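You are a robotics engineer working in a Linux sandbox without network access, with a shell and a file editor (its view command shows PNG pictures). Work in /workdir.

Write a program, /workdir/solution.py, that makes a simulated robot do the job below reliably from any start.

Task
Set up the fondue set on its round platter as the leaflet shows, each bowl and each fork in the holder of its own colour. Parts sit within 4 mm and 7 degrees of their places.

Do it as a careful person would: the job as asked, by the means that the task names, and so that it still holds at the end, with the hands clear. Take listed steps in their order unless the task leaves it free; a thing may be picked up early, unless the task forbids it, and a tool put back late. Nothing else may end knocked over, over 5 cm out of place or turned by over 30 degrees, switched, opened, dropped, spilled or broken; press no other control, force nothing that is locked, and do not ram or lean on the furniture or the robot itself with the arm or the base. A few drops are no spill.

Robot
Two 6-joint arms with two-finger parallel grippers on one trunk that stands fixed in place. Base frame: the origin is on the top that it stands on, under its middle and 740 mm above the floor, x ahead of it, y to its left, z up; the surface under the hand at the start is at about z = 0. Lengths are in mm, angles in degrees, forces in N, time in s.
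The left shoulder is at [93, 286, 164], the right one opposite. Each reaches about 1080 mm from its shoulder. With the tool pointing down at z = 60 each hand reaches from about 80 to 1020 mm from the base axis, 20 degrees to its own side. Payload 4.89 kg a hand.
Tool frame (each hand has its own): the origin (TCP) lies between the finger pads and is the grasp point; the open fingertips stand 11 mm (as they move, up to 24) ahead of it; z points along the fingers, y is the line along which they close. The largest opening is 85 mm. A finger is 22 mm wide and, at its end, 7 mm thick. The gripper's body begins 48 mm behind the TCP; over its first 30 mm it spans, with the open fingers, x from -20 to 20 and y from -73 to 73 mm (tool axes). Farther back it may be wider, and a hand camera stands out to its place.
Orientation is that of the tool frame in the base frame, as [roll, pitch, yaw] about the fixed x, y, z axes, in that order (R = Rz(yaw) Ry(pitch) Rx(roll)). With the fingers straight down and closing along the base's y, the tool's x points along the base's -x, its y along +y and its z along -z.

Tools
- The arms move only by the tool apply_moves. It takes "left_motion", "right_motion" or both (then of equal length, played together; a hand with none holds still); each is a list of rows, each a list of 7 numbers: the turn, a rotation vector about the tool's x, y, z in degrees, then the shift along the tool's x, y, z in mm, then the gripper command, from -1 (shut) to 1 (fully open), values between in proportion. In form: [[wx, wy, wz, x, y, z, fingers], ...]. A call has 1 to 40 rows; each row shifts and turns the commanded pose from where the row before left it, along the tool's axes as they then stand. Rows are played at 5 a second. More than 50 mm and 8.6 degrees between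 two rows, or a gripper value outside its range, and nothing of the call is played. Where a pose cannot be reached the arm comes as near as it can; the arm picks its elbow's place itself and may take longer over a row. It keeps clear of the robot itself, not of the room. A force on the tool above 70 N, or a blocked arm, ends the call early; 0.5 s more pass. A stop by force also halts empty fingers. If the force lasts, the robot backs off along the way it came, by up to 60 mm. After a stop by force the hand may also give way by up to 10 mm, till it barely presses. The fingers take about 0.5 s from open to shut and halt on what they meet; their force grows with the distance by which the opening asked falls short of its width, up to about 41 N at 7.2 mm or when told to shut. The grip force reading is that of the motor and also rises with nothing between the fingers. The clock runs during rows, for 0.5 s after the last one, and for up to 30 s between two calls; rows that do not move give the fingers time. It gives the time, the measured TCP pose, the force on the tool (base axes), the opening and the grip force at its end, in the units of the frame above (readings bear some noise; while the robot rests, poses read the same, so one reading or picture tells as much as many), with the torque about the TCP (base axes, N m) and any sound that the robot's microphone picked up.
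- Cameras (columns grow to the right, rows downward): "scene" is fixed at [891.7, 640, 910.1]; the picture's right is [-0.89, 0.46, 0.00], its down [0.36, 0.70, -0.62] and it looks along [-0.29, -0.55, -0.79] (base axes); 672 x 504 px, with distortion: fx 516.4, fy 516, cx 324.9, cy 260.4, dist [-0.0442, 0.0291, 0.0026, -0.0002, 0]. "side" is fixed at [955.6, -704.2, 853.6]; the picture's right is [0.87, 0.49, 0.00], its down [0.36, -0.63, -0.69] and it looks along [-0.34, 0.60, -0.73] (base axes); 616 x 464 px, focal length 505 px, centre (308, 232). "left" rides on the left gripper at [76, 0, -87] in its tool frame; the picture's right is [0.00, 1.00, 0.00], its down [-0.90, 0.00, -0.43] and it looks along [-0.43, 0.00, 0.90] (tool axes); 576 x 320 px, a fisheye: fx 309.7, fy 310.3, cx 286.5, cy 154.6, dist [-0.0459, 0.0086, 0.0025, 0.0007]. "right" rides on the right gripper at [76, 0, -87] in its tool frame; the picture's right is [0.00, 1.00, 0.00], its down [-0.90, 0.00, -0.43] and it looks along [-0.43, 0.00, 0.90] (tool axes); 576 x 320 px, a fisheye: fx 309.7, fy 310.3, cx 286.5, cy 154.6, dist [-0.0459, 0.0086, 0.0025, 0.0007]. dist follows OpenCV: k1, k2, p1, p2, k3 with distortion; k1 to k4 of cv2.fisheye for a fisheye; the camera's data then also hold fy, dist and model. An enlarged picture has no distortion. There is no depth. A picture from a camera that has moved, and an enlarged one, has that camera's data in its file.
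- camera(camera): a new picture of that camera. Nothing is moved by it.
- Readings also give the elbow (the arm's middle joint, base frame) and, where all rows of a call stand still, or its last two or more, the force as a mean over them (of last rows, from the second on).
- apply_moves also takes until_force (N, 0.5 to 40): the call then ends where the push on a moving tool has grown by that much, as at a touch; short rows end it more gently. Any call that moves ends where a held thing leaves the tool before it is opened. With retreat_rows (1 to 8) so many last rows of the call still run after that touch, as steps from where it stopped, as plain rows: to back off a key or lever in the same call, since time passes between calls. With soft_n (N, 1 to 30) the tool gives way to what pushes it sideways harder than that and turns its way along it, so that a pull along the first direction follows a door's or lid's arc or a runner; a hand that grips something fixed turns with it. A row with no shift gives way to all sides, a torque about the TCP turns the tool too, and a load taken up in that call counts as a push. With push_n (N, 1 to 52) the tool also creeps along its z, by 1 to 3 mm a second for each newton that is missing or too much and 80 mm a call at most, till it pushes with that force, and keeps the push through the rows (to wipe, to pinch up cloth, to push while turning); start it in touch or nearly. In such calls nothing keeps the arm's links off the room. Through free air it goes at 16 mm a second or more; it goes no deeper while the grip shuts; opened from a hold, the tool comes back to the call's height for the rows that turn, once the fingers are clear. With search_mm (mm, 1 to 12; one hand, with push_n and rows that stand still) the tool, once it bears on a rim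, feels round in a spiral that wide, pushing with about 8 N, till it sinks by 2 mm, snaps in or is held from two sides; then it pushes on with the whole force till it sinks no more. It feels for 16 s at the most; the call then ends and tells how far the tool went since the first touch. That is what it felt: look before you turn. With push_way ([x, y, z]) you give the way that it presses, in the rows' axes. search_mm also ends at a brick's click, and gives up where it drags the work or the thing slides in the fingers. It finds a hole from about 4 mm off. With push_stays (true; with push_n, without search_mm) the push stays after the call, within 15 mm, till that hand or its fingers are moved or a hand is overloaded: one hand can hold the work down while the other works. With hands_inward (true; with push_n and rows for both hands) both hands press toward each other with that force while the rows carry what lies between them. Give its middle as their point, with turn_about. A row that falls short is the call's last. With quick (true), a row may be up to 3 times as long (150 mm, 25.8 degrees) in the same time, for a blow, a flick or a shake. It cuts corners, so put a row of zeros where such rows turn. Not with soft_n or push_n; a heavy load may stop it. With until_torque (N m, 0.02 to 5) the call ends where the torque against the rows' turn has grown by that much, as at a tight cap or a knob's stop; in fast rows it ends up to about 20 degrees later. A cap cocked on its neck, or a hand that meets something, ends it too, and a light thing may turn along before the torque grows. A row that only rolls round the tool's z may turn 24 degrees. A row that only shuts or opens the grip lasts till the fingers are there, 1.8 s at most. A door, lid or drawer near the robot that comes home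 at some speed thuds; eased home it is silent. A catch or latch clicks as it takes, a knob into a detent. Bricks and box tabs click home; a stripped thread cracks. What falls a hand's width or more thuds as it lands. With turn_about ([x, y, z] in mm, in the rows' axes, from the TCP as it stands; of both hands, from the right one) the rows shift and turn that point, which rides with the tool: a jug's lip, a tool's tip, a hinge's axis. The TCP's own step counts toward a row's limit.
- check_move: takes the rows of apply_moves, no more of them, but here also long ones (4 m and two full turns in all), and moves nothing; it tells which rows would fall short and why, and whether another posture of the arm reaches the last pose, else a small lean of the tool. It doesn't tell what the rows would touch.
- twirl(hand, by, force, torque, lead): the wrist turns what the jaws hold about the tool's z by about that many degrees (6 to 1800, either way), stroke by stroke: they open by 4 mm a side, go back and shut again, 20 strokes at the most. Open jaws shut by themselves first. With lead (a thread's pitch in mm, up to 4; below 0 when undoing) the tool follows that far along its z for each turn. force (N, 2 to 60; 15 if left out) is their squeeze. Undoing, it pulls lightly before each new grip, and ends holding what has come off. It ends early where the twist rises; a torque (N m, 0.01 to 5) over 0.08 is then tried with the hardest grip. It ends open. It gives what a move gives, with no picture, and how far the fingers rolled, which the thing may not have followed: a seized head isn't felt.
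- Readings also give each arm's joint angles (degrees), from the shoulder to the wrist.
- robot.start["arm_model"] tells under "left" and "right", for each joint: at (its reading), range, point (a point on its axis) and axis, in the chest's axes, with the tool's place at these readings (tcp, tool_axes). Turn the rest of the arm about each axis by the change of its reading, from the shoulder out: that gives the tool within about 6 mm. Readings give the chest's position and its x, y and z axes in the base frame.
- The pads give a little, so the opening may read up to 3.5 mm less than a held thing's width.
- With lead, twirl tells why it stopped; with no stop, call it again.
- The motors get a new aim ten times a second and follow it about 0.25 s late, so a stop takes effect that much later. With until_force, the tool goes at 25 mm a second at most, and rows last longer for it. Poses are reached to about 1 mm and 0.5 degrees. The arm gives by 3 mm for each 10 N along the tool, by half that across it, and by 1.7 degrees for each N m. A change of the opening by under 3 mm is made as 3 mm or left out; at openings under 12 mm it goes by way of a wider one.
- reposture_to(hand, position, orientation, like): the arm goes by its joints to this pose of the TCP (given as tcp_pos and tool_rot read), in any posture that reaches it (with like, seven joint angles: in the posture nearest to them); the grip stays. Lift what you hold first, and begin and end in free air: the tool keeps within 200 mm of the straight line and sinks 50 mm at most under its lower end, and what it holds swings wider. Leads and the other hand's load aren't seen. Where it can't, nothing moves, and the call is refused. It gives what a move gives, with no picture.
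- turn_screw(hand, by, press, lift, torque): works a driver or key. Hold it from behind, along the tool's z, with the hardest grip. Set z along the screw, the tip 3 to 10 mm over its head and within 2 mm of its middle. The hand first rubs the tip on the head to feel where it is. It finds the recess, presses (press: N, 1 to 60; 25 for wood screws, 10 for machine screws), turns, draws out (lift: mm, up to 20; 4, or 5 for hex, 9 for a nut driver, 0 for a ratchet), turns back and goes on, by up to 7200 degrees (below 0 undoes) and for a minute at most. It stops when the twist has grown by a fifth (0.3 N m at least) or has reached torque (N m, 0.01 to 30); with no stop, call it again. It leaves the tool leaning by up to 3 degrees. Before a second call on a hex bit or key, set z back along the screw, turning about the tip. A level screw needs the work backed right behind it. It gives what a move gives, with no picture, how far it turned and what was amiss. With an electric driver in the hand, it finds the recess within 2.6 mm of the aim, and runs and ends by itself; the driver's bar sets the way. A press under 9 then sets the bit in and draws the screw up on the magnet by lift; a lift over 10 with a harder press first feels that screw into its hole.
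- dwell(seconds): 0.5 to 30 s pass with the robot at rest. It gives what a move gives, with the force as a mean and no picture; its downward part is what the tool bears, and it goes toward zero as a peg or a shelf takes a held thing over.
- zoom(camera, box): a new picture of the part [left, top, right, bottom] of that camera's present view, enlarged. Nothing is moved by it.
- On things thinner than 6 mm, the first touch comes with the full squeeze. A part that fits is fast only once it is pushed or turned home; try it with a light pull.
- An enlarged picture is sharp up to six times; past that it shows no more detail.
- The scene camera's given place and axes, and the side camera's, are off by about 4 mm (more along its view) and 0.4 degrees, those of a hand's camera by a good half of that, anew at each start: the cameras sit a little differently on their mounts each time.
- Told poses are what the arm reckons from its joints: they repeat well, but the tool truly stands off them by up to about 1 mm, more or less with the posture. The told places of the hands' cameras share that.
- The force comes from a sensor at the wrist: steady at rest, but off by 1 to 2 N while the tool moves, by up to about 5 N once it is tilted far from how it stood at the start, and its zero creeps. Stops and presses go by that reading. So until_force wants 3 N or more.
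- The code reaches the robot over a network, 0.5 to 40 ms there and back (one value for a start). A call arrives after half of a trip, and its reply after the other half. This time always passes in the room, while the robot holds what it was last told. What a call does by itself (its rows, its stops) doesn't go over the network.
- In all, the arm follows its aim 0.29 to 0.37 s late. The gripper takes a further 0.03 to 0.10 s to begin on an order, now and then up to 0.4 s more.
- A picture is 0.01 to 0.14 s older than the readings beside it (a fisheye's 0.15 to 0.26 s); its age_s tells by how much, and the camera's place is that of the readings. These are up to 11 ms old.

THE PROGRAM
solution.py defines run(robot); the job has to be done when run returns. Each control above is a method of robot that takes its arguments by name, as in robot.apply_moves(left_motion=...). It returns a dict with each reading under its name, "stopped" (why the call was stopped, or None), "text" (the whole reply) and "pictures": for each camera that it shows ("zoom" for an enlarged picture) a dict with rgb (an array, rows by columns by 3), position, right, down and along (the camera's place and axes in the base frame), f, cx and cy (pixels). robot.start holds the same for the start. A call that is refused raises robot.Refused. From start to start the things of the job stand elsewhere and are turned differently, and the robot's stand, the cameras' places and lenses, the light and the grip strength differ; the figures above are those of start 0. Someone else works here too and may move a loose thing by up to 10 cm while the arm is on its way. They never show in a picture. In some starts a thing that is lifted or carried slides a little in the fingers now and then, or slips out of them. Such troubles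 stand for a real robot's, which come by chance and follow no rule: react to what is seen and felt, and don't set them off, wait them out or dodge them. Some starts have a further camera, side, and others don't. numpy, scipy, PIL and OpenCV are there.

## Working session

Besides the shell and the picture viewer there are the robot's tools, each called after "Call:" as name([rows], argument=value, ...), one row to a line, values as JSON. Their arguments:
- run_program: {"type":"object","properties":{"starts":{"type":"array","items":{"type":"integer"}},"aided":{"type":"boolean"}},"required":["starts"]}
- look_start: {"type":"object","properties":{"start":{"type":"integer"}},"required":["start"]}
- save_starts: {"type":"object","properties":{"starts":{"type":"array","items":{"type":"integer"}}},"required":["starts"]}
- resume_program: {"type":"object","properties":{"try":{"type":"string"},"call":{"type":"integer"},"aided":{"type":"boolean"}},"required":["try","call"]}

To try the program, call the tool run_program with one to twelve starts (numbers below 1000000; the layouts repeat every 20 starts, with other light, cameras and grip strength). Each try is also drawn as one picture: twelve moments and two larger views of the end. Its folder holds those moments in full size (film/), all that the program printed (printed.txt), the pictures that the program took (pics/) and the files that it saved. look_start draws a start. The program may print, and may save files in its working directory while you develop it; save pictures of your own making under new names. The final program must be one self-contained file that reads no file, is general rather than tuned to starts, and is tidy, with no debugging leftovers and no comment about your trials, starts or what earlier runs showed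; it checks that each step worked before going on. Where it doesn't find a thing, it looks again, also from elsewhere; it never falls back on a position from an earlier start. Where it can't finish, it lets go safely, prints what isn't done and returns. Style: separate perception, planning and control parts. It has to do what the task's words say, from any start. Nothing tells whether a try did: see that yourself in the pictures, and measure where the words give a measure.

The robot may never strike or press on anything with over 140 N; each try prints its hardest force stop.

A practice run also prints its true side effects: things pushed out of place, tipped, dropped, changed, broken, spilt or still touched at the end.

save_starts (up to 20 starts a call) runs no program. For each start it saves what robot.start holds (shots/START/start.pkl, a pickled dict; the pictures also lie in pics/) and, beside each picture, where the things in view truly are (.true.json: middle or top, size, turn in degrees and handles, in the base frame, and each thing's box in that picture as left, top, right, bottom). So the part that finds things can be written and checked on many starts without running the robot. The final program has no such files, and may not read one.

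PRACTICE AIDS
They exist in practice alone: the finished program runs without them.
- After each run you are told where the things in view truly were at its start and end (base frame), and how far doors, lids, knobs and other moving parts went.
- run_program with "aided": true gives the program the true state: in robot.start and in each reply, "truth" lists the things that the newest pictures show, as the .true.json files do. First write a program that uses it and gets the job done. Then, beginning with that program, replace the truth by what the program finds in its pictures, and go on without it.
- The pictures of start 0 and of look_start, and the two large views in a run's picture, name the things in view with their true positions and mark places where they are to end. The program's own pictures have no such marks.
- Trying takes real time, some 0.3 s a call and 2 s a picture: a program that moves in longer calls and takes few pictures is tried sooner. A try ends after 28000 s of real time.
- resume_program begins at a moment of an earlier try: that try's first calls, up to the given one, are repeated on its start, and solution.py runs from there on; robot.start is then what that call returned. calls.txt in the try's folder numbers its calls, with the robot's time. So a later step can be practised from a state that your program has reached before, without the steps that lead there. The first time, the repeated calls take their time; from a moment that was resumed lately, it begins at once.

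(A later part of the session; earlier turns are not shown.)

```bash
cd /workdir; cat src/3_perception.py
```

```text
# =============================================================================
# Perception: pictures, and fitting the shapes to them
# =============================================================================

def edge_field(image):
    """Thin edge ridges as (cos, sin) of twice their normal's angle, of strength 0 to 1."""
    across, along = (cv2.Sobel(image, cv2.CV_32F, *order) / 8 for order in ((1, 0), (0, 1)))
    xx, yy, xy = (across * across).sum(2), (along * along).sum(2), (across * along).sum(2)
    peak = cv2.dilate(np.sqrt(xx + yy), np.ones((3, 3), np.uint8)) + 1e-3
    weight = np.sqrt(xx + yy) / (peak ** 2 * (peak + 6))
    return np.dstack([(xx - yy) * weight, 2 * xy * weight])


def sample(image, pixels):
    """The image at an array of (column, row) pixels; zero outside it."""
    grid = np.asarray(pixels, np.float32).reshape(-1, pixels.shape[-2], 2)
    values = cv2.remap(image, grid, None, cv2.INTER_LINEAR, borderMode=cv2.BORDER_CONSTANT)
    return values.reshape(pixels.shape[:-1] + image.shape[2:])


def camera_pose(picture):
    u, _, vt = np.linalg.svd(np.array([picture[k] for k in ("right", "down", "along")], float).T)
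    return frame(picture["position"], u @ vt)


class View:
    """An undistorted picture, with the poses of its camera and of the hand that carries it."""

    def __init__(self, picture, tool, mount, opening=None, white=(200, 200, 200)):
        self.image = cv2.GaussianBlur(np.asarray(picture["rgb"], np.float32), (0, 0), 0.9)
        self.size = np.array(self.image.shape[1::-1])
        self.focal = float(picture["f"])
        self.centre = np.array([picture["cx"], picture["cy"]], float) - 0.5
        self.tool, self.mount, self.opening, self.white = tool, mount, opening, white
        self._fields, self._paints = {}, {}

    def seen_from(self, axes):
        """The same view with its poses given in another frame."""
        twin = copy(self)
        twin.tool = inv(axes) @ self.tool
        return twin

    @property
    def camera(self):
        return self.tool @ self.mount

    @property
    def eye(self):
        return self.camera[:3, 3]

    def project(self, points):
        local = carry(inv(self.camera), points)
        return local[..., :2] / np.maximum(local[..., 2:], 1e-3) * self.focal + self.centre

    def scale(self, point):
        """Pixels for each mm at this point."""
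        return self.focal / max(carry(inv(self.camera), point)[2], 30)

    def shows(self, points):
        """Whether each point is inside the picture and not behind the fingers."""
        pixels = self.project(points)
        inside = ((pixels > 3) & (pixels < self.size - 4)).all(-1)
        if self.opening is None:
            return inside
        return inside & ~hand_blocks(carry(inv(self.tool), points), self.mount[:3, 3], self.opening)

    @cached_property
    def free(self):
        """A mask of the pixels that show the table rather than the fingers."""
        grid = np.stack(np.meshgrid(*(np.arange(2, n, 5) for n in self.size)), -1)
        rays = np.dstack([(grid - self.centre) / self.focal, np.ones(grid.shape[:2])])
        far = carry(self.mount, 300 * rays.reshape(-1, 3))
        hidden = hand_blocks(far, self.mount[:3, 3], self.opening).reshape(grid.shape[:2])
        hidden = cv2.dilate(hidden.astype(np.float32), np.ones((3, 3), np.uint8))
        return 1 - cv2.resize(hidden, tuple(self.size))

    def edges_at(self, pixels, blur):
        """The edge field at these pixels, widened to about blur pixels."""
        level = max(0, round(2 * np.log2(blur)))
        width, cell = 2 ** (level / 2), 2 ** max(0, (level - 1) // 2)
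        if level not in self._fields:
            edges = edge_field(self.image)
            if level:
                edges = cv2.GaussianBlur(edges, (0, 0), np.sqrt(width ** 2 - 1))[::cell, ::cell] * width
                edges /= np.maximum(1, norm(edges, axis=2, keepdims=True))
            self._fields[level] = np.int16(edges * 10000)
        return sample(self._fields[level], pixels / np.float32(cell)) * np.float32(1e-4)

    def paint(self, name):
        """How much each pixel has this colour, from 0 to 1."""
        if name not in self._paints:
            hue, saturation, value = cv2.split(cv2.cvtColor(self.image / np.float32(self.white), cv2.COLOR_RGB2HSV))
            shades = [np.min([(width - np.abs(wrap(hue - centre))) / 50, saturation - pale, vivid - saturation,
                              value - dim, bright - value], axis=0)
                      for centre, width, pale, vivid, dim, bright in PAINTS[name]]
            self._paints[name] = np.uint8(255 * np.clip(10 * np.max(shades, axis=0) + 0.5, 0, 1))
        return self._paints[name] / np.float32(255)


def white_of(views):
    """The colour that grey things have in these views."""
    pixels = np.concatenate([view.image[::6, ::6][view.free[::6, ::6] > 0.99] for view in views])
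    pixels = pixels[(pixels.max(1) < 245) & (pixels.max(1) > np.percentile(pixels.max(1), 40))]
    saturation = np.ptp(pixels, axis=1) / pixels.max(1)
    low, high = np.percentile(saturation, [3, 20])
    return np.median(pixels[(saturation >= low) & (saturation <= high)], axis=0)


def painted(views, rings, pose):
    """The share of these rings (colour, r, z) that the views show in their colour."""
    shares = [np.zeros(1)]
    for view, (colour, r, z) in product(views, rings):
        points = carry(pose, revolve(r, z, r / 4))
        shares.append(sample(view.paint(colour), view.project(points))[view.shows(points)])
    return float(np.concatenate(shares).mean())


class Outline:
    """The edges of a model that one view shows: points, and normals in the picture."""

    def __init__(self, view, model, pose, others=()):
        self.view = view
        solids, points, ways, plain = placed(model, pose), [], [], []
        for solid, at in solids:
            edge, way = solid.edges(carry(inv(at), view.eye))
            points.append(carry(at, edge))
            ways.append(way @ at[:3, :3].T)
            plain.append(np.full(len(edge), solid.plain))
        points, ways, plain = map(np.concatenate, (points, ways, plain))
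        seen = view.shows(points)
        points, ways, plain = points[seen], ways[seen], plain[seen]
        for index, (solid, at) in enumerate(solids + list(others)):
            behind = plain & (solid.plain and index < len(solids))
            local, eye = carry(inv(at), points), carry(inv(at), view.eye)
            seen = np.ones(len(points), bool)
            seen[behind] = ~solid.blocks(local[behind], eye, behind=True)
            seen[~behind] = ~solid.blocks(local[~behind], eye)
            points, ways, plain = points[seen], ways[seen], plain[seen]
        self.points = carry(inv(pose), points)
        way = view.project(points + 0.1 * ways) - view.project(points)
        self.normals = way[:, ::-1] * [1, -1] / (norm(way, axis=1, keepdims=True) + 1e-9)
        self.scale = view.scale(points.mean(0)) if len(points) else 1.0

    def pixels(self, poses, every=1):
        local = (inv(self.view.camera) @ poses)[:, :3].astype(np.float32)
        local = local[..., :3] @ self.points[::every].T.astype(np.float32) + local[..., 3:]
        pixels = local[:, :2] * (np.float32(self.view.focal) / np.maximum(local[:, 2:], 1))
        return pixels.transpose(0, 2, 1) + self.view.centre.astype(np.float32)

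    def match(self, poses, blur, most=120):
        """How well edges run under the outline in each pose: about 0 (none) to 1."""
        every = 1 + len(self.points) // most
        found = self.view.edges_at(self.pixels(poses, every), blur * self.scale)
        x, y = self.normals[::every].T
        wanted = np.stack([x * x - y * y, 2 * x * y], 1).astype(np.float32)
        return found.reshape(len(poses), -1) @ wanted.ravel() / len(x)

    def slopes(self, pose, pivot):
        """How far each point moves along its normal for a unit step of the pose."""
        pixels = self.pixels(nudged(pose, 0.5 * np.vstack([np.eye(6), -np.eye(6)]), pivot))
        return ((pixels[:6] - pixels[6:]) * self.normals).sum(2).T / self.scale

    def misses(self, pose, gate):
        """The distance from each point to the nearest edge along its normal, and its weight."""
        reach = max(gate * self.scale, 1.2)
        steps = np.arange(-np.ceil(reach) - 1, np.ceil(reach) + 1.1, 0.5)
        probes = self.pixels(pose[None])[0][:, None] + steps[:, None] * self.normals[:, None]
        colours = sample(self.view.image, probes)
        change, steps = norm(colours[:, 2:] - colours[:, :-2], axis=2), steps[2:-2]
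        before, here, after = change[:, :-2], change[:, 1:-1], change[:, 2:]
        merit = ((here >= after) & (here > before)) * np.sqrt(here) * np.exp(-(steps / reach) ** 2)
        best = np.arange(len(probes)), merit.argmax(1)
        before, here, after = before[best], here[best], after[best]
        finer = 0.25 * (before - after) / np.minimum(before - 2 * here + after, -1e-6)
        weight = (merit[best] > 0) * here ** 2 / (here ** 2 + 16)
        return (steps[best[1]] + np.clip(finer, -0.5, 0.5)) / self.scale, weight


@dataclass
class Fit:
    pose: np.ndarray
    score: float = 0.0
    scores: list = field(default_factory=list)
    paint: float = 0.0

    @property
    def merit(self):
        return self.score + 0.6 * self.paint


def outlines(views, model, pose, others):
    found = [Outline(view, model, pose, others) for view in views]
    return [outline for outline in found if len(outline.points) >= 15]


def rate(views, model, pose, others=(), blur=0.4):
    """How well the views bear out the model in this pose."""
    seen = outlines(views, model, pose, others)
    scores = [float(outline.match(pose[None], blur, 1000)[0]) for outline in seen]
    weights = [len(outline.points) for outline in seen]
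    return Fit(pose, np.average(scores, weights=weights) if seen else 0.0, scores)


def search(seen, pose, pivot, spread, count):
    """The step within the spread that matches best, by sampling from coarse to fine."""
    random = np.random.default_rng(0)
    weights = np.array([len(outline.points) for outline in seen], float)
    slopes = np.vstack([outline.slopes(pose, pivot) for outline in seen])
    stiffness = slopes.T @ slopes / len(slopes)
    steps = random.uniform(-1, 1, (count, 6)) * spread
    steps[:count // 4] *= random.uniform(0, 1, (count // 4, 1))
    pixel = 1 / max(outline.scale for outline in seen)
    coarse = np.clip(np.sqrt(np.diag(stiffness) @ spread ** 2) / 8, 0.8, 6.0)
    for blur in np.geomspace(max(coarse, pixel), max(0.35, 0.7 * pixel), 7):
        poses = nudged(pose, steps, pivot)
        scores = weights @ [outline.match(poses, blur) for outline in seen] / weights.sum()
        order = np.argsort(0.02 * ((steps / spread) ** 2).sum(1) - scores)
        best = steps[order[:40]]
        scatter = inv(stiffness / (0.5 * blur) ** 2 + np.diag(9 / spread ** 2))
        noise = random.standard_normal((1200, 6)) @ np.linalg.cholesky(scatter).T
        steps = np.vstack([best, np.clip(np.repeat(best, 30, 0) + noise, -spread, spread)])
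    return best[0]


def fit(views, model, pose, spread, others=(), pivot=(0, 0, 0), axes=np.eye(4), count=5000):
    """Finds the model near the pose.

    spread: how far it may be shifted along and turned about the three axes (those
    of the frame axes); pivot: the model's point about which it turns.
    """
    spread = np.maximum(np.array(spread, float), 1e-3)
    moved = [view.seen_from(axes) for view in views]
    start, others = inv(axes) @ pose, placed(others, inv(axes))
    pivot = carry(start, pivot)
    seen = outlines(moved, model, start, others)
    if not seen:
        return Fit(pose)
    step = search(seen, start, pivot, spread, count)
    for gates in ((0.9, 0.7), (0.6, 0.5, 0.5)):
        seen = outlines(moved, model, nudged(start, step, pivot)[0], others)
        for gate in gates:
            now = nudged(start, step, pivot)[0]
            stiffness, pull = np.diag(9 / spread ** 2), -9 * step / spread ** 2
            for outline in seen:
                slopes = outline.slopes(now, pivot + step[:3])
                miss, weight = outline.misses(now, gate)
                noise = 0.3 + 0.7 / outline.scale
                weight = weight / (1 + (miss / (0.5 * gate + 0.3 / outline.scale)) ** 2) / noise ** 2
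                stiffness = stiffness + slopes.T @ (slopes * weight[:, None])
                pull = pull + slopes.T @ (weight * miss)
            step = step + np.linalg.solve(stiffness, pull)
    found = rate(moved, model, nudged(start, step, pivot)[0], others)
    return Fit(axes @ found.pose, found.score, found.scores)


class Overview:
    """A stretch of the table as several views from above show it, laid onto level planes."""
    CELL = 1.25

    def __init__(self, views, low=(230, -620), high=(820, 620)):
        self.views, self.low = views, np.array(low, float)
        self.size = tuple(int(n) for n in np.subtract(high, low) / self.CELL)
        self._edges = {}

    def _merge(self, images, z, treat=lambda layer: layer):
        """The sum of the images laid onto the plane at z, and how many show each place."""
        plane = np.array([[self.CELL, 0, self.low[0]], [0, self.CELL, self.low[1]], [0, 0, z], [0, 0, 1]])
        total = count = 0
        for view, image in zip(self.views, images):
            lens = np.array([[view.focal, 0, view.centre[0]], [0, view.focal, view.centre[1]], [0, 0, 1]])
            layer, free = (cv2.warpPerspective(each, lens @ inv(view.camera)[:3] @ plane, self.size,
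                                               flags=cv2.INTER_LINEAR | cv2.WARP_INVERSE_MAP)
                           for each in (image, view.free))
            free = cv2.erode(free, np.ones((5, 5), np.uint8))
            total, count = total + np.atleast_3d(treat(layer)) * free[..., None], count + free
        return total, count

    def _ring(self, radii, slack):
        half = int((max(radii) + 2 * slack) / self.CELL) + 1
        x, y = np.meshgrid(*[np.arange(-half, half + 1, dtype=np.float32) * self.CELL] * 2)
        r = np.hypot(x, y) + 1e-3
        ring = sum(np.exp(-0.5 * ((r - radius) / slack) ** 2) / radius for radius in radii)
        return ring / ring.sum(), x / r, y / r

    @staticmethod
    def _filter(image, kernel):
        return cv2.filter2D(image, -1, kernel, borderType=cv2.BORDER_CONSTANT)

    def rims(self, radii, z, slack=2.0):
        """For each place, how well edges match circles of these radii round it at height z."""
        if z not in self._edges:
            self._edges = dict(list(self._edges.items())[-1:])
            self._edges[z] = self._merge([view.image for view in self.views], z, edge_field)
        edges, count = self._edges[z]
        ring, x, y = self._ring(radii, slack)
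        votes = self._filter(edges[..., 0], ring * (x * x - y * y)) + self._filter(edges[..., 1], ring * 2 * x * y)
        return votes / np.maximum(self._filter(count, ring), 1.3)

    def paint(self, rings, support):
        """For each place, how well colours match these rings (colour, r, z) round it."""
        votes = 0
        for colour, r, z in rings:
            total, count = self._merge([view.paint(colour) for view in self.views], support + z)
            ring = self._ring([r], 1.2)[0]
            votes = votes + self._filter(total[..., 0], ring) / np.maximum(self._filter(count, ring), 1.3)
        return votes / len(rings)

    def bars(self, colour, length, z):
        """For each place, how well it is the middle of a narrow bar of this colour, lying at height z."""
        total, count = self._merge([view.paint(colour) for view in self.views], z)
        shares = total[..., 0] / np.maximum(count, 1.3)
        half = int((length / 2 + 16) / self.CELL)
        x, y = np.meshgrid(*[np.arange(-half, half + 1) * self.CELL] * 2)
        votes = []
        for angle in np.radians(np.arange(0, 180, 12)):
            along, across = np.abs([x * np.cos(angle) + y * np.sin(angle), y * np.cos(angle) - x * np.sin(angle)])
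            core, flanks = ((along < length / 2) & (np.abs(across - offset) < 3) for offset in (0, 14))
            votes.append(self._filter(shares, core / core.sum() - flanks / flanks.sum()))
        return np.max(votes, axis=0)

    def value(self, votes, points):
        return sample(votes, (points[..., :2] - self.low) / self.CELL)

    def peaks(self, votes, gap):
        """The places of the best votes, best first and at least gap apart."""
        votes = votes.copy()
        for _ in range(40):
            row, column = np.unravel_index(votes.argmax(), votes.shape)
            if votes[row, column] < 0.15:
                return
            yield self.low + self.CELL * np.array([column, row])
            cv2.circle(votes, (int(column), int(row)), int(gap / self.CELL), 0, -1)


def find_platter(overview):
    """The platter's pose, from its round edge and the pattern of its holders."""
    votes = overview.rims([PLATTER_RADIUS], PLATTER_TOP, 3) + overview.rims([31.3], PLATTER_TOP + 6, 2.5)
    holders = [(overview.rims([27.3], PLATTER_TOP + 6, 2.5), RING_PLACES),
               (overview.rims([7], PLATTER_TOP + 12, 2.5), SOCKET_PLACES)]
    fits = []
    for centre in islice(overview.peaks(votes, 30), 2):
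        poses = np.array([shift(*centre) @ turn(z=angle) for angle in range(360)])
        merit = sum(overview.value(rims, (poses[:, None] @ places)[..., 3]).mean(1) for rims, places in holders)
        fits.append(fit(overview.views, PLATTER, poses[merit.argmax()], (8, 8, 0, 0, 0, 4)))
    best = max(fits, key=lambda found: found.score, default=None)
    return best.pose if best and best.score > 0.18 else None


def find_parts(overview, kind, paint, allowed, supports=(0.0, MAT_TOP), most=3):
    """Fits of a part at the places where the overview suggests it."""
    votes = np.max([overview.paint(paint, z) + (overview.rims(kind.rims, z + kind.height) * 2 if kind.rims else 0)
                    for z in supports], axis=0)
    low, high = min(supports), max(supports)
    model = CAP if kind.model is FORK else kind.model
    leans = (0,) if kind.stand else (0, 35 if kind.radius < 30 else 9)
    rise, spin, pivot = (high - low) / 2 + 4, 10 if kind.period else 0, (0, 0, paint[-1][2])
    fits = []
    for centre in islice(filter(allowed, overview.peaks(votes, 18)), most):
        pose = shift(*centre, (low + high) / 2 + 2)
        if kind.period:
            pose = best_turn(overview.views, kind.model, shift(*centre, high), kind.period)
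        found = max((fit(overview.views, model, pose, (7, 7, rise, lean, lean, spin), pivot=pivot) for lean in leans),
                    key=lambda found: found.score - 0.03 * (tilt(found.pose) > 0.1))
        found.paint = painted(overview.views, paint, found.pose)
        fits.append(found)
    return fits


def find_lying(overview, kind, paint, allowed, most=3):
    """Fits of a rod that lies on its side."""
    middle, length = np.mean(kind.bar), np.ptp(kind.bar)
    heights = [support + kind.radius for support in (0, MAT_TOP, PLATTER_TOP + 3)]
    layers = [overview.bars(paint[0][0], length, z) for z in heights]
    fits = []
    for centre in islice(filter(allowed, overview.peaks(np.max(layers, axis=0), 25)), most):
        z = heights[np.argmax([overview.value(layer, centre[None]) for layer in layers])]
        poses = [shift(*centre, z) @ turn(z=angle) @ turn(y=90) @ shift(z=-middle) for angle in range(0, 360, 5)]
        pose = max(poses, key=lambda pose: rate(overview.views, kind.model, pose, blur=2.5).score)
        found = fit(overview.views, kind.model, pose, (12, 6, 10, 6, 12, 0), pivot=(0, 0, middle), axes=pose)
        found.paint = painted(overview.views, [(paint[0][0], 2, z) for z in np.linspace(*kind.bar, 6)[1:-1]], found.pose)
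        fits.append(found)
    return fits


def close_fit(views, kind, pose, others):
    """A loose part's pose from close views; one that stands level is set square on its support."""
    pivot, spin = (0, 0, kind.paint[-1][2]), 8 * bool(kind.period)
    lean = 9 if kind.stand else 20 if kind.radius < 30 else 6
    found = fit(views, kind.shown(pose), pose, (8, 8, 8, lean, lean, spin), others, pivot, pose, 9000)
    if tilt(found.pose) > 3 or kind.model is FORK:
        return found
    x, y, z = carry(found.pose, pivot) - pivot
    support = min((0, MAT_TOP + bool(kind.stand), PLATTER_TOP), key=lambda height: abs(height - z))
    z, rise = (support, 0) if abs(support - z) < 2.5 else (z, 2)
    level = shift(x, y, z) @ turn(z=heading(found.pose))
    return fit(views, kind.shown(pose), level, (2, 2, rise, 0, 0, spin / 4), others, pivot, count=500)


def held_pose(views, kind, held):
    """A held part's pose in the tool frame: about as it was, or else slid and turned between the pads."""
    tool, pivot = views[0].tool, carry(inv(held), (0, 0, 12))
    if kind.model is FORK:
        held = inv(tool) @ best_turn(views[:1], FORK, tool @ held, 180, blur=0.7)
    spreads = (((1.5, 3, 1.5, 2, 1, 1.5), (6, 3, 14, 4, 12, 3)) if kind.wall else
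               ((1.5, 3, 1.5, 0.5, 3 if kind.stand else 1, 0), (6, 3, 14, 1, 12, 0)))
    still, slid = (fit(views, kind.model, tool @ held, spread, (), pivot, tool) for spread in spreads)
    trace("  held", *[x for f in (still, slid) for x in (carry(inv(tool) @ f.pose, pivot) - (0, 0, 12), rotation_vector(inv(tool) @ f.pose @ inv(held)), f.score)])
    return inv(tool) @ (slid if slid.score > still.score + 0.04 else still).pose


def seated_fit(view, kind, paint, seat, others):
    """The fit of a part that the view shows in its seat; None if it is not there or sits askew."""
    lean, spin = 8 * (kind.model is FORK), 5 * bool(kind.period)
    pivot = (0, 0, 0 if lean else paint[-1][2])
    seated, free = (fit([view], kind.model, seat, spread, others, pivot)
                    for spread in ((3.5, 3.5, 1, lean, lean, spin), (7, 7, 9, 12, 12, spin)))
    share = painted([view], paint, seated.pose)
    trace("  verify", *[x for f in (seated, free) for x in (pt(inv(seat) @ f.pose), f.score)], share)
    return seated if seated.score > max(0.22, free.score - 0.12) and share > 0.4 else None


def best_turn(views, model, pose, period, blur=2.0):
    """The turn about its own axis at which a part's handles, eyes or tines match best."""
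    return max((pose @ turn(z=angle) for angle in np.arange(0, period, 4)),
               key=lambda turned: rate(views, model, turned, blur=blur).score)


def find_leaflet(views, platter):
    """The leaflet's pose on its stand, looked for between the platter and the robot."""
    guesses = [shift(platter[0, 3] - back, platter[1, 3] + aside)
               for back, aside in product((100, 220), (-300, -150, 0, 150, 300))]
    best = max((fit(views, LEAFLET, guess, (70, 90, 0, 0, 0, 25)) for guess in guesses),
               key=lambda found: found.score * len(found.scores) ** 0.5)
    return best if best.score > 0.2 else None


def holder_colours(views, platter, places, r, z):
    """The colour of the holder at each of these places, each colour being used once."""
    shares = [[painted(views, [(colour, r, z)], platter @ at) for colour in COLOURS] for at in places]
    return [COLOURS[index] for index in linear_sum_assignment(shares, maximize=True)[1]]


def hand_eye(views, platter):
    """Corrects a hand camera's mount so that its views agree on one platter pose."""
    marks = np.array([carry(at, (0, 0, solid.height)) for solid, at in PLATTER[1:]])
    pivot, sightings = platter[:3, 3], []
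    for view in views:
        found = fit([view], PLATTER, platter, (10, 10, 7, 1.5, 1.5, 2.5), pivot=(0, 0, 40), count=12000)
        shown = view.shows(carry(found.pose, marks))
        if found.score > 0.25 and shown.sum() >= 5:
            sightings.append((view, marks[shown], view.project(carry(found.pose, marks[shown]))))
    if len(sightings) < len(views) - 1:
        return None
    told = views[0].mount

    def unpack(x):
        return (told @ nudged(np.eye(4), x[:6], np.zeros(3))[0],
                nudged(platter, [x[6], x[7], 0, 0, 0, x[8]], pivot)[0])

    def errors(x):
        mount, pose = unpack(x)
        misses = [0.1 * x[:6] / [3, 3, 3, 0.5, 0.5, 0.5]]
        for view, points, pixels in sightings:
            view.mount = mount
            misses.append((view.project(carry(pose, points)) - pixels).ravel() / view.scale(pivot))
        return np.concatenate(misses)

    solution = least_squares(errors, np.zeros(9), loss="soft_l1", f_scale=0.3)
    return unpack(solution.x) if np.percentile(np.abs(solution.fun), 90) < 0.8 else None
```

```bash
cd /workdir; cat src/4_planning.py src/5_scene.py
```

```text
# =============================================================================
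# Planning: room for the arm, grips and ways
# =============================================================================

APPROACH, RELEASE = 16.0, 8.0   # how much wider than a part the fingers open to take it and to let it go
HOVER = 18.0                    # how high over its holder a part is looked at
SEATED = 2.5                    # how far above its seat a part may stop and count as home
SLANT = -48.0                   # the angle between the fingers and a lying rod that they pick up
CRUISE = 80.0                   # the height of loose things, which may have been moved into the way


def camera_at(x, y, z, yaw=0.0, pitch=CAMERA_PITCH):
    """The tool pose that puts the hand's camera at this place; by default it looks straight down."""
    return shift(x, y, z) @ turn(z=yaw) @ DOWN @ turn(y=pitch) @ frame(-CAMERA_PLACE)


def surroundings(kind, pose, margin):
    """Points that enclose a part, to aim a picture at."""
    reach = kind.radius * (1.25 if kind.period else 1) + margin
    return carry(pose, np.vstack([revolve(reach, z, reach / 2) for z in (0, kind.height)]))


def box_points(low, high, spacing):
    grid = np.stack(np.meshgrid(*(segment(a, b, spacing) for a, b in zip(low, high))), -1).reshape(-1, 3)
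    faces = (grid == low) | (grid == high)
    return grid[faces[:, 2] & (grid[:, 2] > low[2]) | faces[:, :2].all(1)]


@lru_cache(maxsize=None)
def hand_points(opening):
    return np.concatenate([box_points(low, high, 4 if high[2] > -45 else 8)
                           for low, high in hand_boxes(min(opening, WIDEST))])


class Limb:
    """The links of one arm: where they stand for a pose of the tool, and what it can reach."""
    UPPER, FORE, SHOULDER_HEIGHT, THICKNESS = 425.0, 392.0, 164.0, 38.0
    BALL = np.concatenate([revolve(48 * np.sin(a), -48 * np.cos(a), 18) for a in np.linspace(0, 1.6, 5)])

    def __init__(self, base):
        self.base = np.array(base, float)
        self.side = np.sign(self.base[1])
        self.obstacle = np.zeros((0, 3))    # points that the upper arm has to keep off

    def bearing(self, pose):
        """The direction in which the arm reaches out to this pose."""
        x, y = pose[:2, 3] - self.base
        return np.degrees(np.arctan2(y, x))

    def wrist_turn(self, pose):
        """The tool's heading against the arm's; the wrist cannot pass through a half turn."""
        return wrap(heading(pose) - self.bearing(pose))

    def way(self, start, goal, stride, swing):
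        """Poses along the straight line to the goal, turning the way that the wrist allows."""
        first, last = (self.bearing(pose) + self.wrist_turn(pose) for pose in (start, goal))
        lean = turn(z=-first) @ frame(axes=start[:3, :3])
        change = rotation_vector(inv(lean) @ turn(z=-last) @ goal)
        offset = goal[:3, 3] - start[:3, 3]
        count = max(1, int(np.ceil(max(norm(offset) / stride, (abs(last - first) + norm(change)) / swing))))
        return [frame(start[:3, 3] + t * offset) @ turn(z=first + t * (last - first)) @ lean @ turn(*t * change)
                for t in np.arange(1, count + 1) / count]

    def _wrist(self, tool):
        """The wrist's two joints behind the tool, and the axes of the plane in which the arm bends."""
        centre = carry(tool, (0, 0, -242))
        x, y = centre[:2] - self.base
        angle = np.arctan2(y, x) + self.side * np.arcsin(133 / max(np.hypot(x, y), 134))
        ahead, across = np.array([np.cos(angle), np.sin(angle), 0]), np.array([-np.sin(angle), np.cos(angle), 0])
        outward = np.cross(tool[:3, 2], across)
        return centre, centre - 100 * outward / max(norm(outward), 1e-6), ahead, self.side * across

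    def spare(self, tool):
        """The room left before the arm is stretched out or its upper part meets the obstacle."""
        _, joint, ahead, outside = self._wrist(tool)
        shoulder = np.append(self.base, self.SHOULDER_HEIGHT) - 138 * outside
        out, up = (joint - shoulder) @ ahead, joint[2] - shoulder[2]
        span = np.hypot(out, up)
        bend = (self.UPPER ** 2 + span ** 2 - self.FORE ** 2) / (2 * self.UPPER * span)
        rise = np.arctan2(up, out) + np.arccos(np.clip(bend, -1, 1))
        gaps = norm(np.cross(self.obstacle - shoulder, np.cos(rise) * ahead + [0, 0, np.sin(rise)]), axis=1)
        return min(self.UPPER + self.FORE - 9 - span, gaps.min(initial=np.inf) - self.THICKNESS)

    def strain(self, tool):
        """A cost for coming near the arm's limits; infinite beyond them."""
        spare, twist = self.spare(tool), self.wrist_turn(tool)
        if spare < 0 or abs(twist) > 148:
            return np.inf
        return (max(0.0, 20 - spare) / 2.5) ** 2 + (twist / 120) ** 2

    def points(self, tool, opening):
        """Points on the underside of the hand and the wrist."""
        centre, joint, _, outside = self._wrist(tool)
        spine = np.vstack([segment(centre, joint, 30), segment(joint - 20 * outside, joint + 150 * outside, 30)])
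        return np.vstack([carry(tool, hand_points(round(opening))), (spine[:, None] + self.BALL).reshape(-1, 3)])


class Terrain:
    """The height of everything on the table, grown by several margins."""
    CELL, LOW, SIZE = 2.0, np.array([0.0, -900.0]), np.array([550, 900])
    PENALTIES = {1: 1000.0, 4: 30.0, 8: 8.0, 14: 2.0}
    TRAVEL = 22

    def __init__(self, points):
        heights = np.full(self.SIZE, -100, np.float32)
        np.maximum.at(heights, self._cells(points), points[:, 2])
        self.levels = {}
        for margin in (*self.PENALTIES, self.TRAVEL):
            size = 2 * int(margin / self.CELL) + 1
            disc = cv2.getStructuringElement(cv2.MORPH_ELLIPSE, (size, size))
            self.levels[margin] = cv2.dilate(heights, disc) + margin

    def _cells(self, points):
        return tuple(np.clip((points[:, :2] - self.LOW) / self.CELL, 0, self.SIZE - 1).astype(int).T)

    def crowding(self, points):
        """A cost for coming near things; 1000 or more for touching them or the table."""
        cells = self._cells(points)
        counts = [(self.levels[margin][cells] > points[:, 2]).sum() for margin in self.PENALTIES]
        return (sum(penalty * (1 + count / 100) for penalty, count in zip(self.PENALTIES.values(), counts) if count)
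                + 1000 * (points[:, 2].min() < 0.5))

    def lift(self, points, margin=TRAVEL, lowest=MAT_TOP):
        """How much higher the points have to be to pass over everything."""
        floor = np.maximum(self.levels[margin][self._cells(points)], lowest + margin)
        return max(0.0, float((floor - points[:, 2]).max()))


def route(terrain, limb, start, goal, opening, load):
    """Poses that lead up from the start, over or round what is in the way, and down to the goal."""
    def profile(corners):
        poses = [start] + [pose for a, b in zip(corners, corners[1:]) for pose in limb.way(a, b, 20, 7)]
        lifts = [terrain.lift(np.vstack([limb.points(pose, opening), carry(pose, load)]), lowest=CRUISE)
                 for pose in poses]
        need = np.pad([pose[2, 3] for pose in poses] + np.array(lifts), 1, "edge")
        need = np.max([need[:-2], need[1:-1], need[2:]], axis=0)
        need = np.minimum(np.maximum.accumulate(need), np.maximum.accumulate(need[::-1])[::-1])
        poses = [shift(z=z - pose[2, 3]) @ pose for z, pose in zip(need, poses)]
        short = max(0.0, min(limb.spare(start), limb.spare(goal), 16) - 1 - min(map(limb.spare, poses)))
        return 20 * len(poses) + 3 * need.max() + 200 * short, short, poses

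    ways = [profile([start, goal])]
    if ways[0][1] or max(pose[2, 3] for pose in ways[0][2]) > max(start[2, 3], goal[2, 3]) + 110:
        line = limb.way(start, goal, 20, 7)
        along = np.arctan2(*(goal - start)[1::-1, 3])
        for share, aside in product((0.3, 0.55, 0.8), (-200, -130, -70, 70, 130, 200)):
            via = shift(-aside * np.sin(along), aside * np.cos(along)) @ line[int(share * len(line))]
            ways.append(profile([start, via, goal]))
    poses = min(ways, key=lambda way: way[0])[2]
    return [poses[0], *poses, poses[-1], goal]


def viewpoints(terrain, limb, pose, kind, hover, opening):
    """Two tool poses from which to look at a part: one off to the side, then the one over its grip."""
    def clear(tool):
        return shift(z=terrain.lift(limb.points(tool, opening), 14)) @ tool

    hover, top = clear(hover), carry(pose, (0, 0, kind.height))
    drop = carry(hover, CAMERA_PLACE)[2] - top[2] + 40
    middle = carry(inv(hover), top)[1]
    sides = [clear(shift(-back, 0, 40) @ hover @ shift(-15, middle + side * 0.45 * drop))
             for back, side in product((0, 30, 60), (-1, 1))]
    return min(sides, key=lambda tool: tool[2, 3] + 0.3 * apart(tool, hover)
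               + 0.1 * norm(tool[:2, 3] - limb.base) + 3 * limb.strain(tool)), hover


def grips(kind, lying):
    """The tool poses, in the part's frame, by which it can be held, with a cost for each."""
    reach = finger_reach(kind.width)
    if kind.wall:
        return [(polar(kind.wall, spot, kind.tips + reach) @ turn(z=side) @ DOWN, 0.0)
                for spot, side in product(kind.spots, (90, 270))]
    if lying:
        # The fingers' corners take the rod at a slant, so that the hand can stand it up.
        corner = shift(z=-reach + (kind.radius - 1.2 - 11 * np.cos(np.radians(SLANT))) / np.sin(np.radians(SLANT)))
        return [(turn(z=spot) @ shift(z=height) @ DOWN @ turn(y=SLANT) @ corner, abs(height - kind.tips - 10) / 10)
                for spot, height in product((0, 180), np.arange(kind.tips - 10, kind.height - 20, 10))]
    bite = min(8.0, (kind.height - kind.tips) / 2)
    return [(turn(z=spot) @ shift(z=kind.tips + bite + abs(lean) / 20) @ DOWN @ turn(y=lean) @ shift(z=bite - reach),
             (lean / 7) ** 2) for spot, lean in product(kind.spots, range(-40, 41, 10))]


def squeezed(held, grip):
    """Where a part comes to lie in the tool frame when the pads close on it and square it up."""
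    roll = np.degrees(np.arcsin(held[1, 2]))
    axis = np.cross(held[:3, 2], (0, 1, 0))
    squared = nudged(held, [0, 0, 0, *(-roll * axis / norm(axis))], np.zeros(3))[0]
    return shift(y=-(squared @ grip)[1, 3]) @ squared


def posture_cost(terrain, limb, tool, opening, rise):
    strain = max(limb.strain(tool), limb.strain(shift(z=rise) @ tool))
    return strain if np.isinf(strain) else strain + terrain.crowding(limb.points(tool, opening))


def choose_spin(terrain, limb, kind, seat, held):
    """The turn about its axis in which a held part is best set down, and its cost."""
    spins = np.arange(0, 360, kind.period or 15)
    costs = [posture_cost(terrain, limb, seat @ turn(z=spin) @ inv(held), kind.width + RELEASE, kind.depth + HOVER)
             for spin in spins]
    return spins[np.argmin(costs)], min(costs)


def choose_grip(source, target, limb, kind, pose, seat, planned=None):
    """The grip that leaves the hand most room both where the part lies and where it goes."""
    picks = [(cost + 600 * (pose @ grip)[2, 1] ** 2 - 5 * np.array_equal(grip, planned)
              + posture_cost(source, limb, pose @ grip, kind.width + APPROACH, 80), index, grip)
             for index, (grip, cost) in enumerate(grips(kind, tilt(pose) > 55)) if (pose @ grip)[2, 2] < -0.4]
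    best_cost, best = 1000.0, None
    for cost, _, grip in sorted(picks)[:40]:
        if cost < best_cost:
            cost += choose_spin(target, limb, kind, seat, inv(grip))[1]
            if cost < best_cost:
                best_cost, best = cost, grip
    return best, best_cost


def offsets(play, attempt):
    """Sideways offsets at which to try a hole: first none, then on a spiral that widens with each attempt."""
    return [polar(play * (1 + 0.4 * attempt) * np.sqrt(k), 137.5 * k + 50 * attempt)[:2, 3] for k in range(8)]


# =============================================================================
# The scene: what is known of the parts and where they belong
# =============================================================================

@dataclass(eq=False)
class Part:
    """A part of the set. Its seat is given in the platter's frame, and so is its pose once it is fitted."""
    sort: str
    seat: np.ndarray
    colour: str = ""
    holder: "Part" = None
    pose: np.ndarray = None
    fitted: bool = False
    held: np.ndarray = None     # its pose in the tool frame while a hand holds it
    missed_at: list = field(default_factory=list)

    @property
    def name(self):
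        return f"{self.colour} {self.sort}".strip()

    @property
    def kind(self):
        return KINDS[self.sort]

    @property
    def paint(self):
        return [(colour or self.colour, r, z) for colour, r, z in self.kind.paint]

    @property
    def in_stand(self):
        return self.kind.stand is not None and tilt(self.pose) < 20

    def raised(self, height):
        """Its pose when lifted: along its own axis out of a stand, else straight up."""
        return self.pose @ shift(z=height) if self.in_stand else shift(z=height) @ self.pose

    def home(self):
        """The pose in which it is set down again where it was taken from."""
        if not self.in_stand:
            return self.pose
        return upright(self.pose @ shift(z=0.45 * self.kind.stand.height), self.pose[2, 3])


def parts_list(ring_colours, tube_colours):
    """The parts in the leaflet's order."""
    cup = Part("cup", shift(z=PLATTER_TOP))
    trivet = Part("trivet", shift(z=104))
    pan = Part("pan", shift(z=108), holder=trivet)
    return ([cup, Part("tin", shift(z=26), holder=cup), Part("crown", shift(z=50), holder=cup)]
            + [Part("leg", at @ shift(z=1)) for at in SOCKET_PLACES] + [trivet]
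            + [Part("bowl", at, colour) for at, colour in zip(RING_PLACES, ring_colours)]
            + [pan, Part("guard", shift(z=173), holder=pan)]
            + [Part("fork", at, colour) for at, colour in zip(TUBE_PLACES, tube_colours)])


class Scene:
    """The platter, the parts, and the other things that the hands have to keep off."""

    def __init__(self):
        self.platter, self.parts, self.stands, self.leaflet = None, [], [], np.zeros((0, 3))

    def pose_of(self, part):
        return self.platter @ part.pose if part.fitted else part.pose

    def seat_of(self, part):
        """The part's seat, centred on the part that carries it."""
        offset = part.holder.pose[:2, 3] if part.holder else (0, 0)
        return self.platter @ shift(*offset) @ part.seat

    def assembly(self, *without):
        """The platter with the parts that sit firmly on it, as one model."""
        return PLATTER + [each for part in self.parts if part.fitted and part.sort != "fork" and part not in without
                          for each in placed(part.kind.model, part.pose)]

    def solids(self, *without):
        known = [(PLATTER, self.platter)] + [(part.kind.model, self.pose_of(part)) for part in self.parts
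                                             if part.pose is not None and part not in without]
        return [each for model, pose in known for each in placed(model, pose)]

    def terrain(self, *without):
        solids = self.solids(*without) + self.stands
        return Terrain(np.vstack([carry(at, solid.skin) for solid, at in solids] + [self.leaflet]))

    def note_stand(self, part):
        """Remembers the stand under an upright rod."""
        at = upright(part.home(), MAT_TOP)
        self.stands = [each for each in self.stands if apart(each[1], at) > 19] + [(part.kind.stand, at)]

    def is_vacant(self, place, part):
        """Whether the part may be at this place, for all that is known of the others."""
        others = [(other, self.pose_of(other)) for other in self.parts if other.pose is not None and other is not part]
        return all(norm(place - carry(pose, (0, 0, other.paint[-1][2]))[:2]) > other.kind.radius + part.kind.radius / 2
                   for other, pose in others if not other.fitted or pose[2, 3] < 100)
```

```bash
cd /workdir; cat src/6_control.py
```

```text
# =============================================================================
# Control: moving a hand, feeling with it, taking pictures
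# =============================================================================

class Mishap(Exception):
    """A step did not go as planned."""


class Lost(Mishap):
    """A part is not where it should be."""


class Arm:
    """One arm with its gripper and camera. All moves start from the measured pose."""

    def __init__(self, robot, side):
        self.robot, self.side = robot, side
        self.reading = robot.start
        self.sign = 1 if side == "left" else -1
        self.limb = Limb(robot.start["arm_model"][side]["point"][0][:2])
        self.asked, self.parked, self.white = WIDEST, False, (200, 200, 200)
        picture = robot.start["pictures"][side]
        self.lens = picture
        self.told_mount = self.mount = inv(self.pose) @ camera_pose(picture)

    def _read(self, name):
        return np.array(self.reading[f"{self.side}_{name}"], float)

    @property
    def pose(self):
        axes = Rotation.from_euler("xyz", self._read("tool_rot"), degrees=True).as_matrix()
        return frame(self._read("tcp_pos"), axes)

    @property
    def opening(self):
        return float(self._read("grip_width"))

    @property
    def force(self):
        return self._read("force")

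    def holds(self, width):
        """Whether the fingers are shut on something of this width."""
        return abs(self.opening - width + 1) < 3.5 and self.opening > self.asked + 0.8

    def _play(self, steps, **options):
        """Plays steps (turn and shift); returns why they were stopped, if they were."""
        command = float(np.clip(2 * self.asked / WIDEST - 1, -1, 1))
        rows = [[float(value) for value in step] + [command] for step in steps]
        for first in range(0, len(rows), 40):
            motion = {f"{self.side}_motion": rows[first:first + 40]}
            try:
                self.reading = self.robot.apply_moves(**motion, **options)
            except self.robot.Refused as refusal:
                raise Mishap(f"a move was refused: {refusal}") from refusal
            if self.reading["stopped"]:
                return self.reading["stopped"]
        return None

    def _steps(self, goals, stride, swing):
        steps, now = [], self.pose
        least = min(0.0, self.limb.spare(now)) - 5
        for goal in goals:
            for pose in self.limb.way(now, goal, stride, swing):
                if self.limb.spare(pose) < least:
                    raise Mishap(f"the {self.side} arm has no room to get there")
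                step = inv(now) @ pose
                steps.append([*rotation_vector(step), *step[:3, 3]])
                now = pose
        return steps

    def move(self, *goals, stride=30.0, swing=8.0, rest=2):
        """Goes through free air by way of these poses."""
        stop = self._play(self._steps(goals, stride, swing) + [np.zeros(6)] * rest)
        miss = norm(self.pose[:3, 3] - goals[-1][:3, 3])
        if stop or miss > 15:
            raise Mishap(f"the {self.side} hand fell short by {miss:.0f} mm ({stop})")

    def feel(self, goal, force, stride):
        """Goes toward the goal until something pushes back; tells whether it did."""
        return bool(self._play(self._steps([goal], stride, 2.0), until_force=force))

    def rest(self, rows=3):
        self._play([np.zeros(6)] * rows)

    def set_fingers(self, opening, rows=3):
        self.asked = float(np.clip(opening, 0, WIDEST))
        self.rest(rows)

    def look(self, points=None):
        """An enlarged picture that takes in these points, or the middle of the view."""
        height, width = self.lens["rgb"].shape[:2]
        low, high = np.array([(width - height) / 2, 0]), np.array([(width + height) / 2, height])
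        if points is not None:
            local = carry(inv(self.pose @ self.mount), points)
            aside = norm(local[:, :2], axis=1, keepdims=True) + 1e-6
            angle = np.arctan2(aside, local[:, 2:])
            pixels = local[:, :2] / aside * self.lens["f"] * angle * (1 + self.lens["dist"][0] * angle ** 2)
            pixels = np.clip(pixels + [self.lens["cx"], self.lens["cy"]], [60, 0], [width - 60, height])
            size = np.clip(np.ptp(pixels, axis=0).max(), 96, [width - 120, height])
            low = np.clip((pixels.min(0) + pixels.max(0) - size) / 2, 0, [width, height] - size)
            high = low + size
        picture = self.robot.zoom(camera=self.side, box=[int(v) for v in (*low, *high)])["pictures"]["zoom"]
        return View(picture, camera_pose(picture) @ inv(self.told_mount), self.mount, self.opening, self.white)
```

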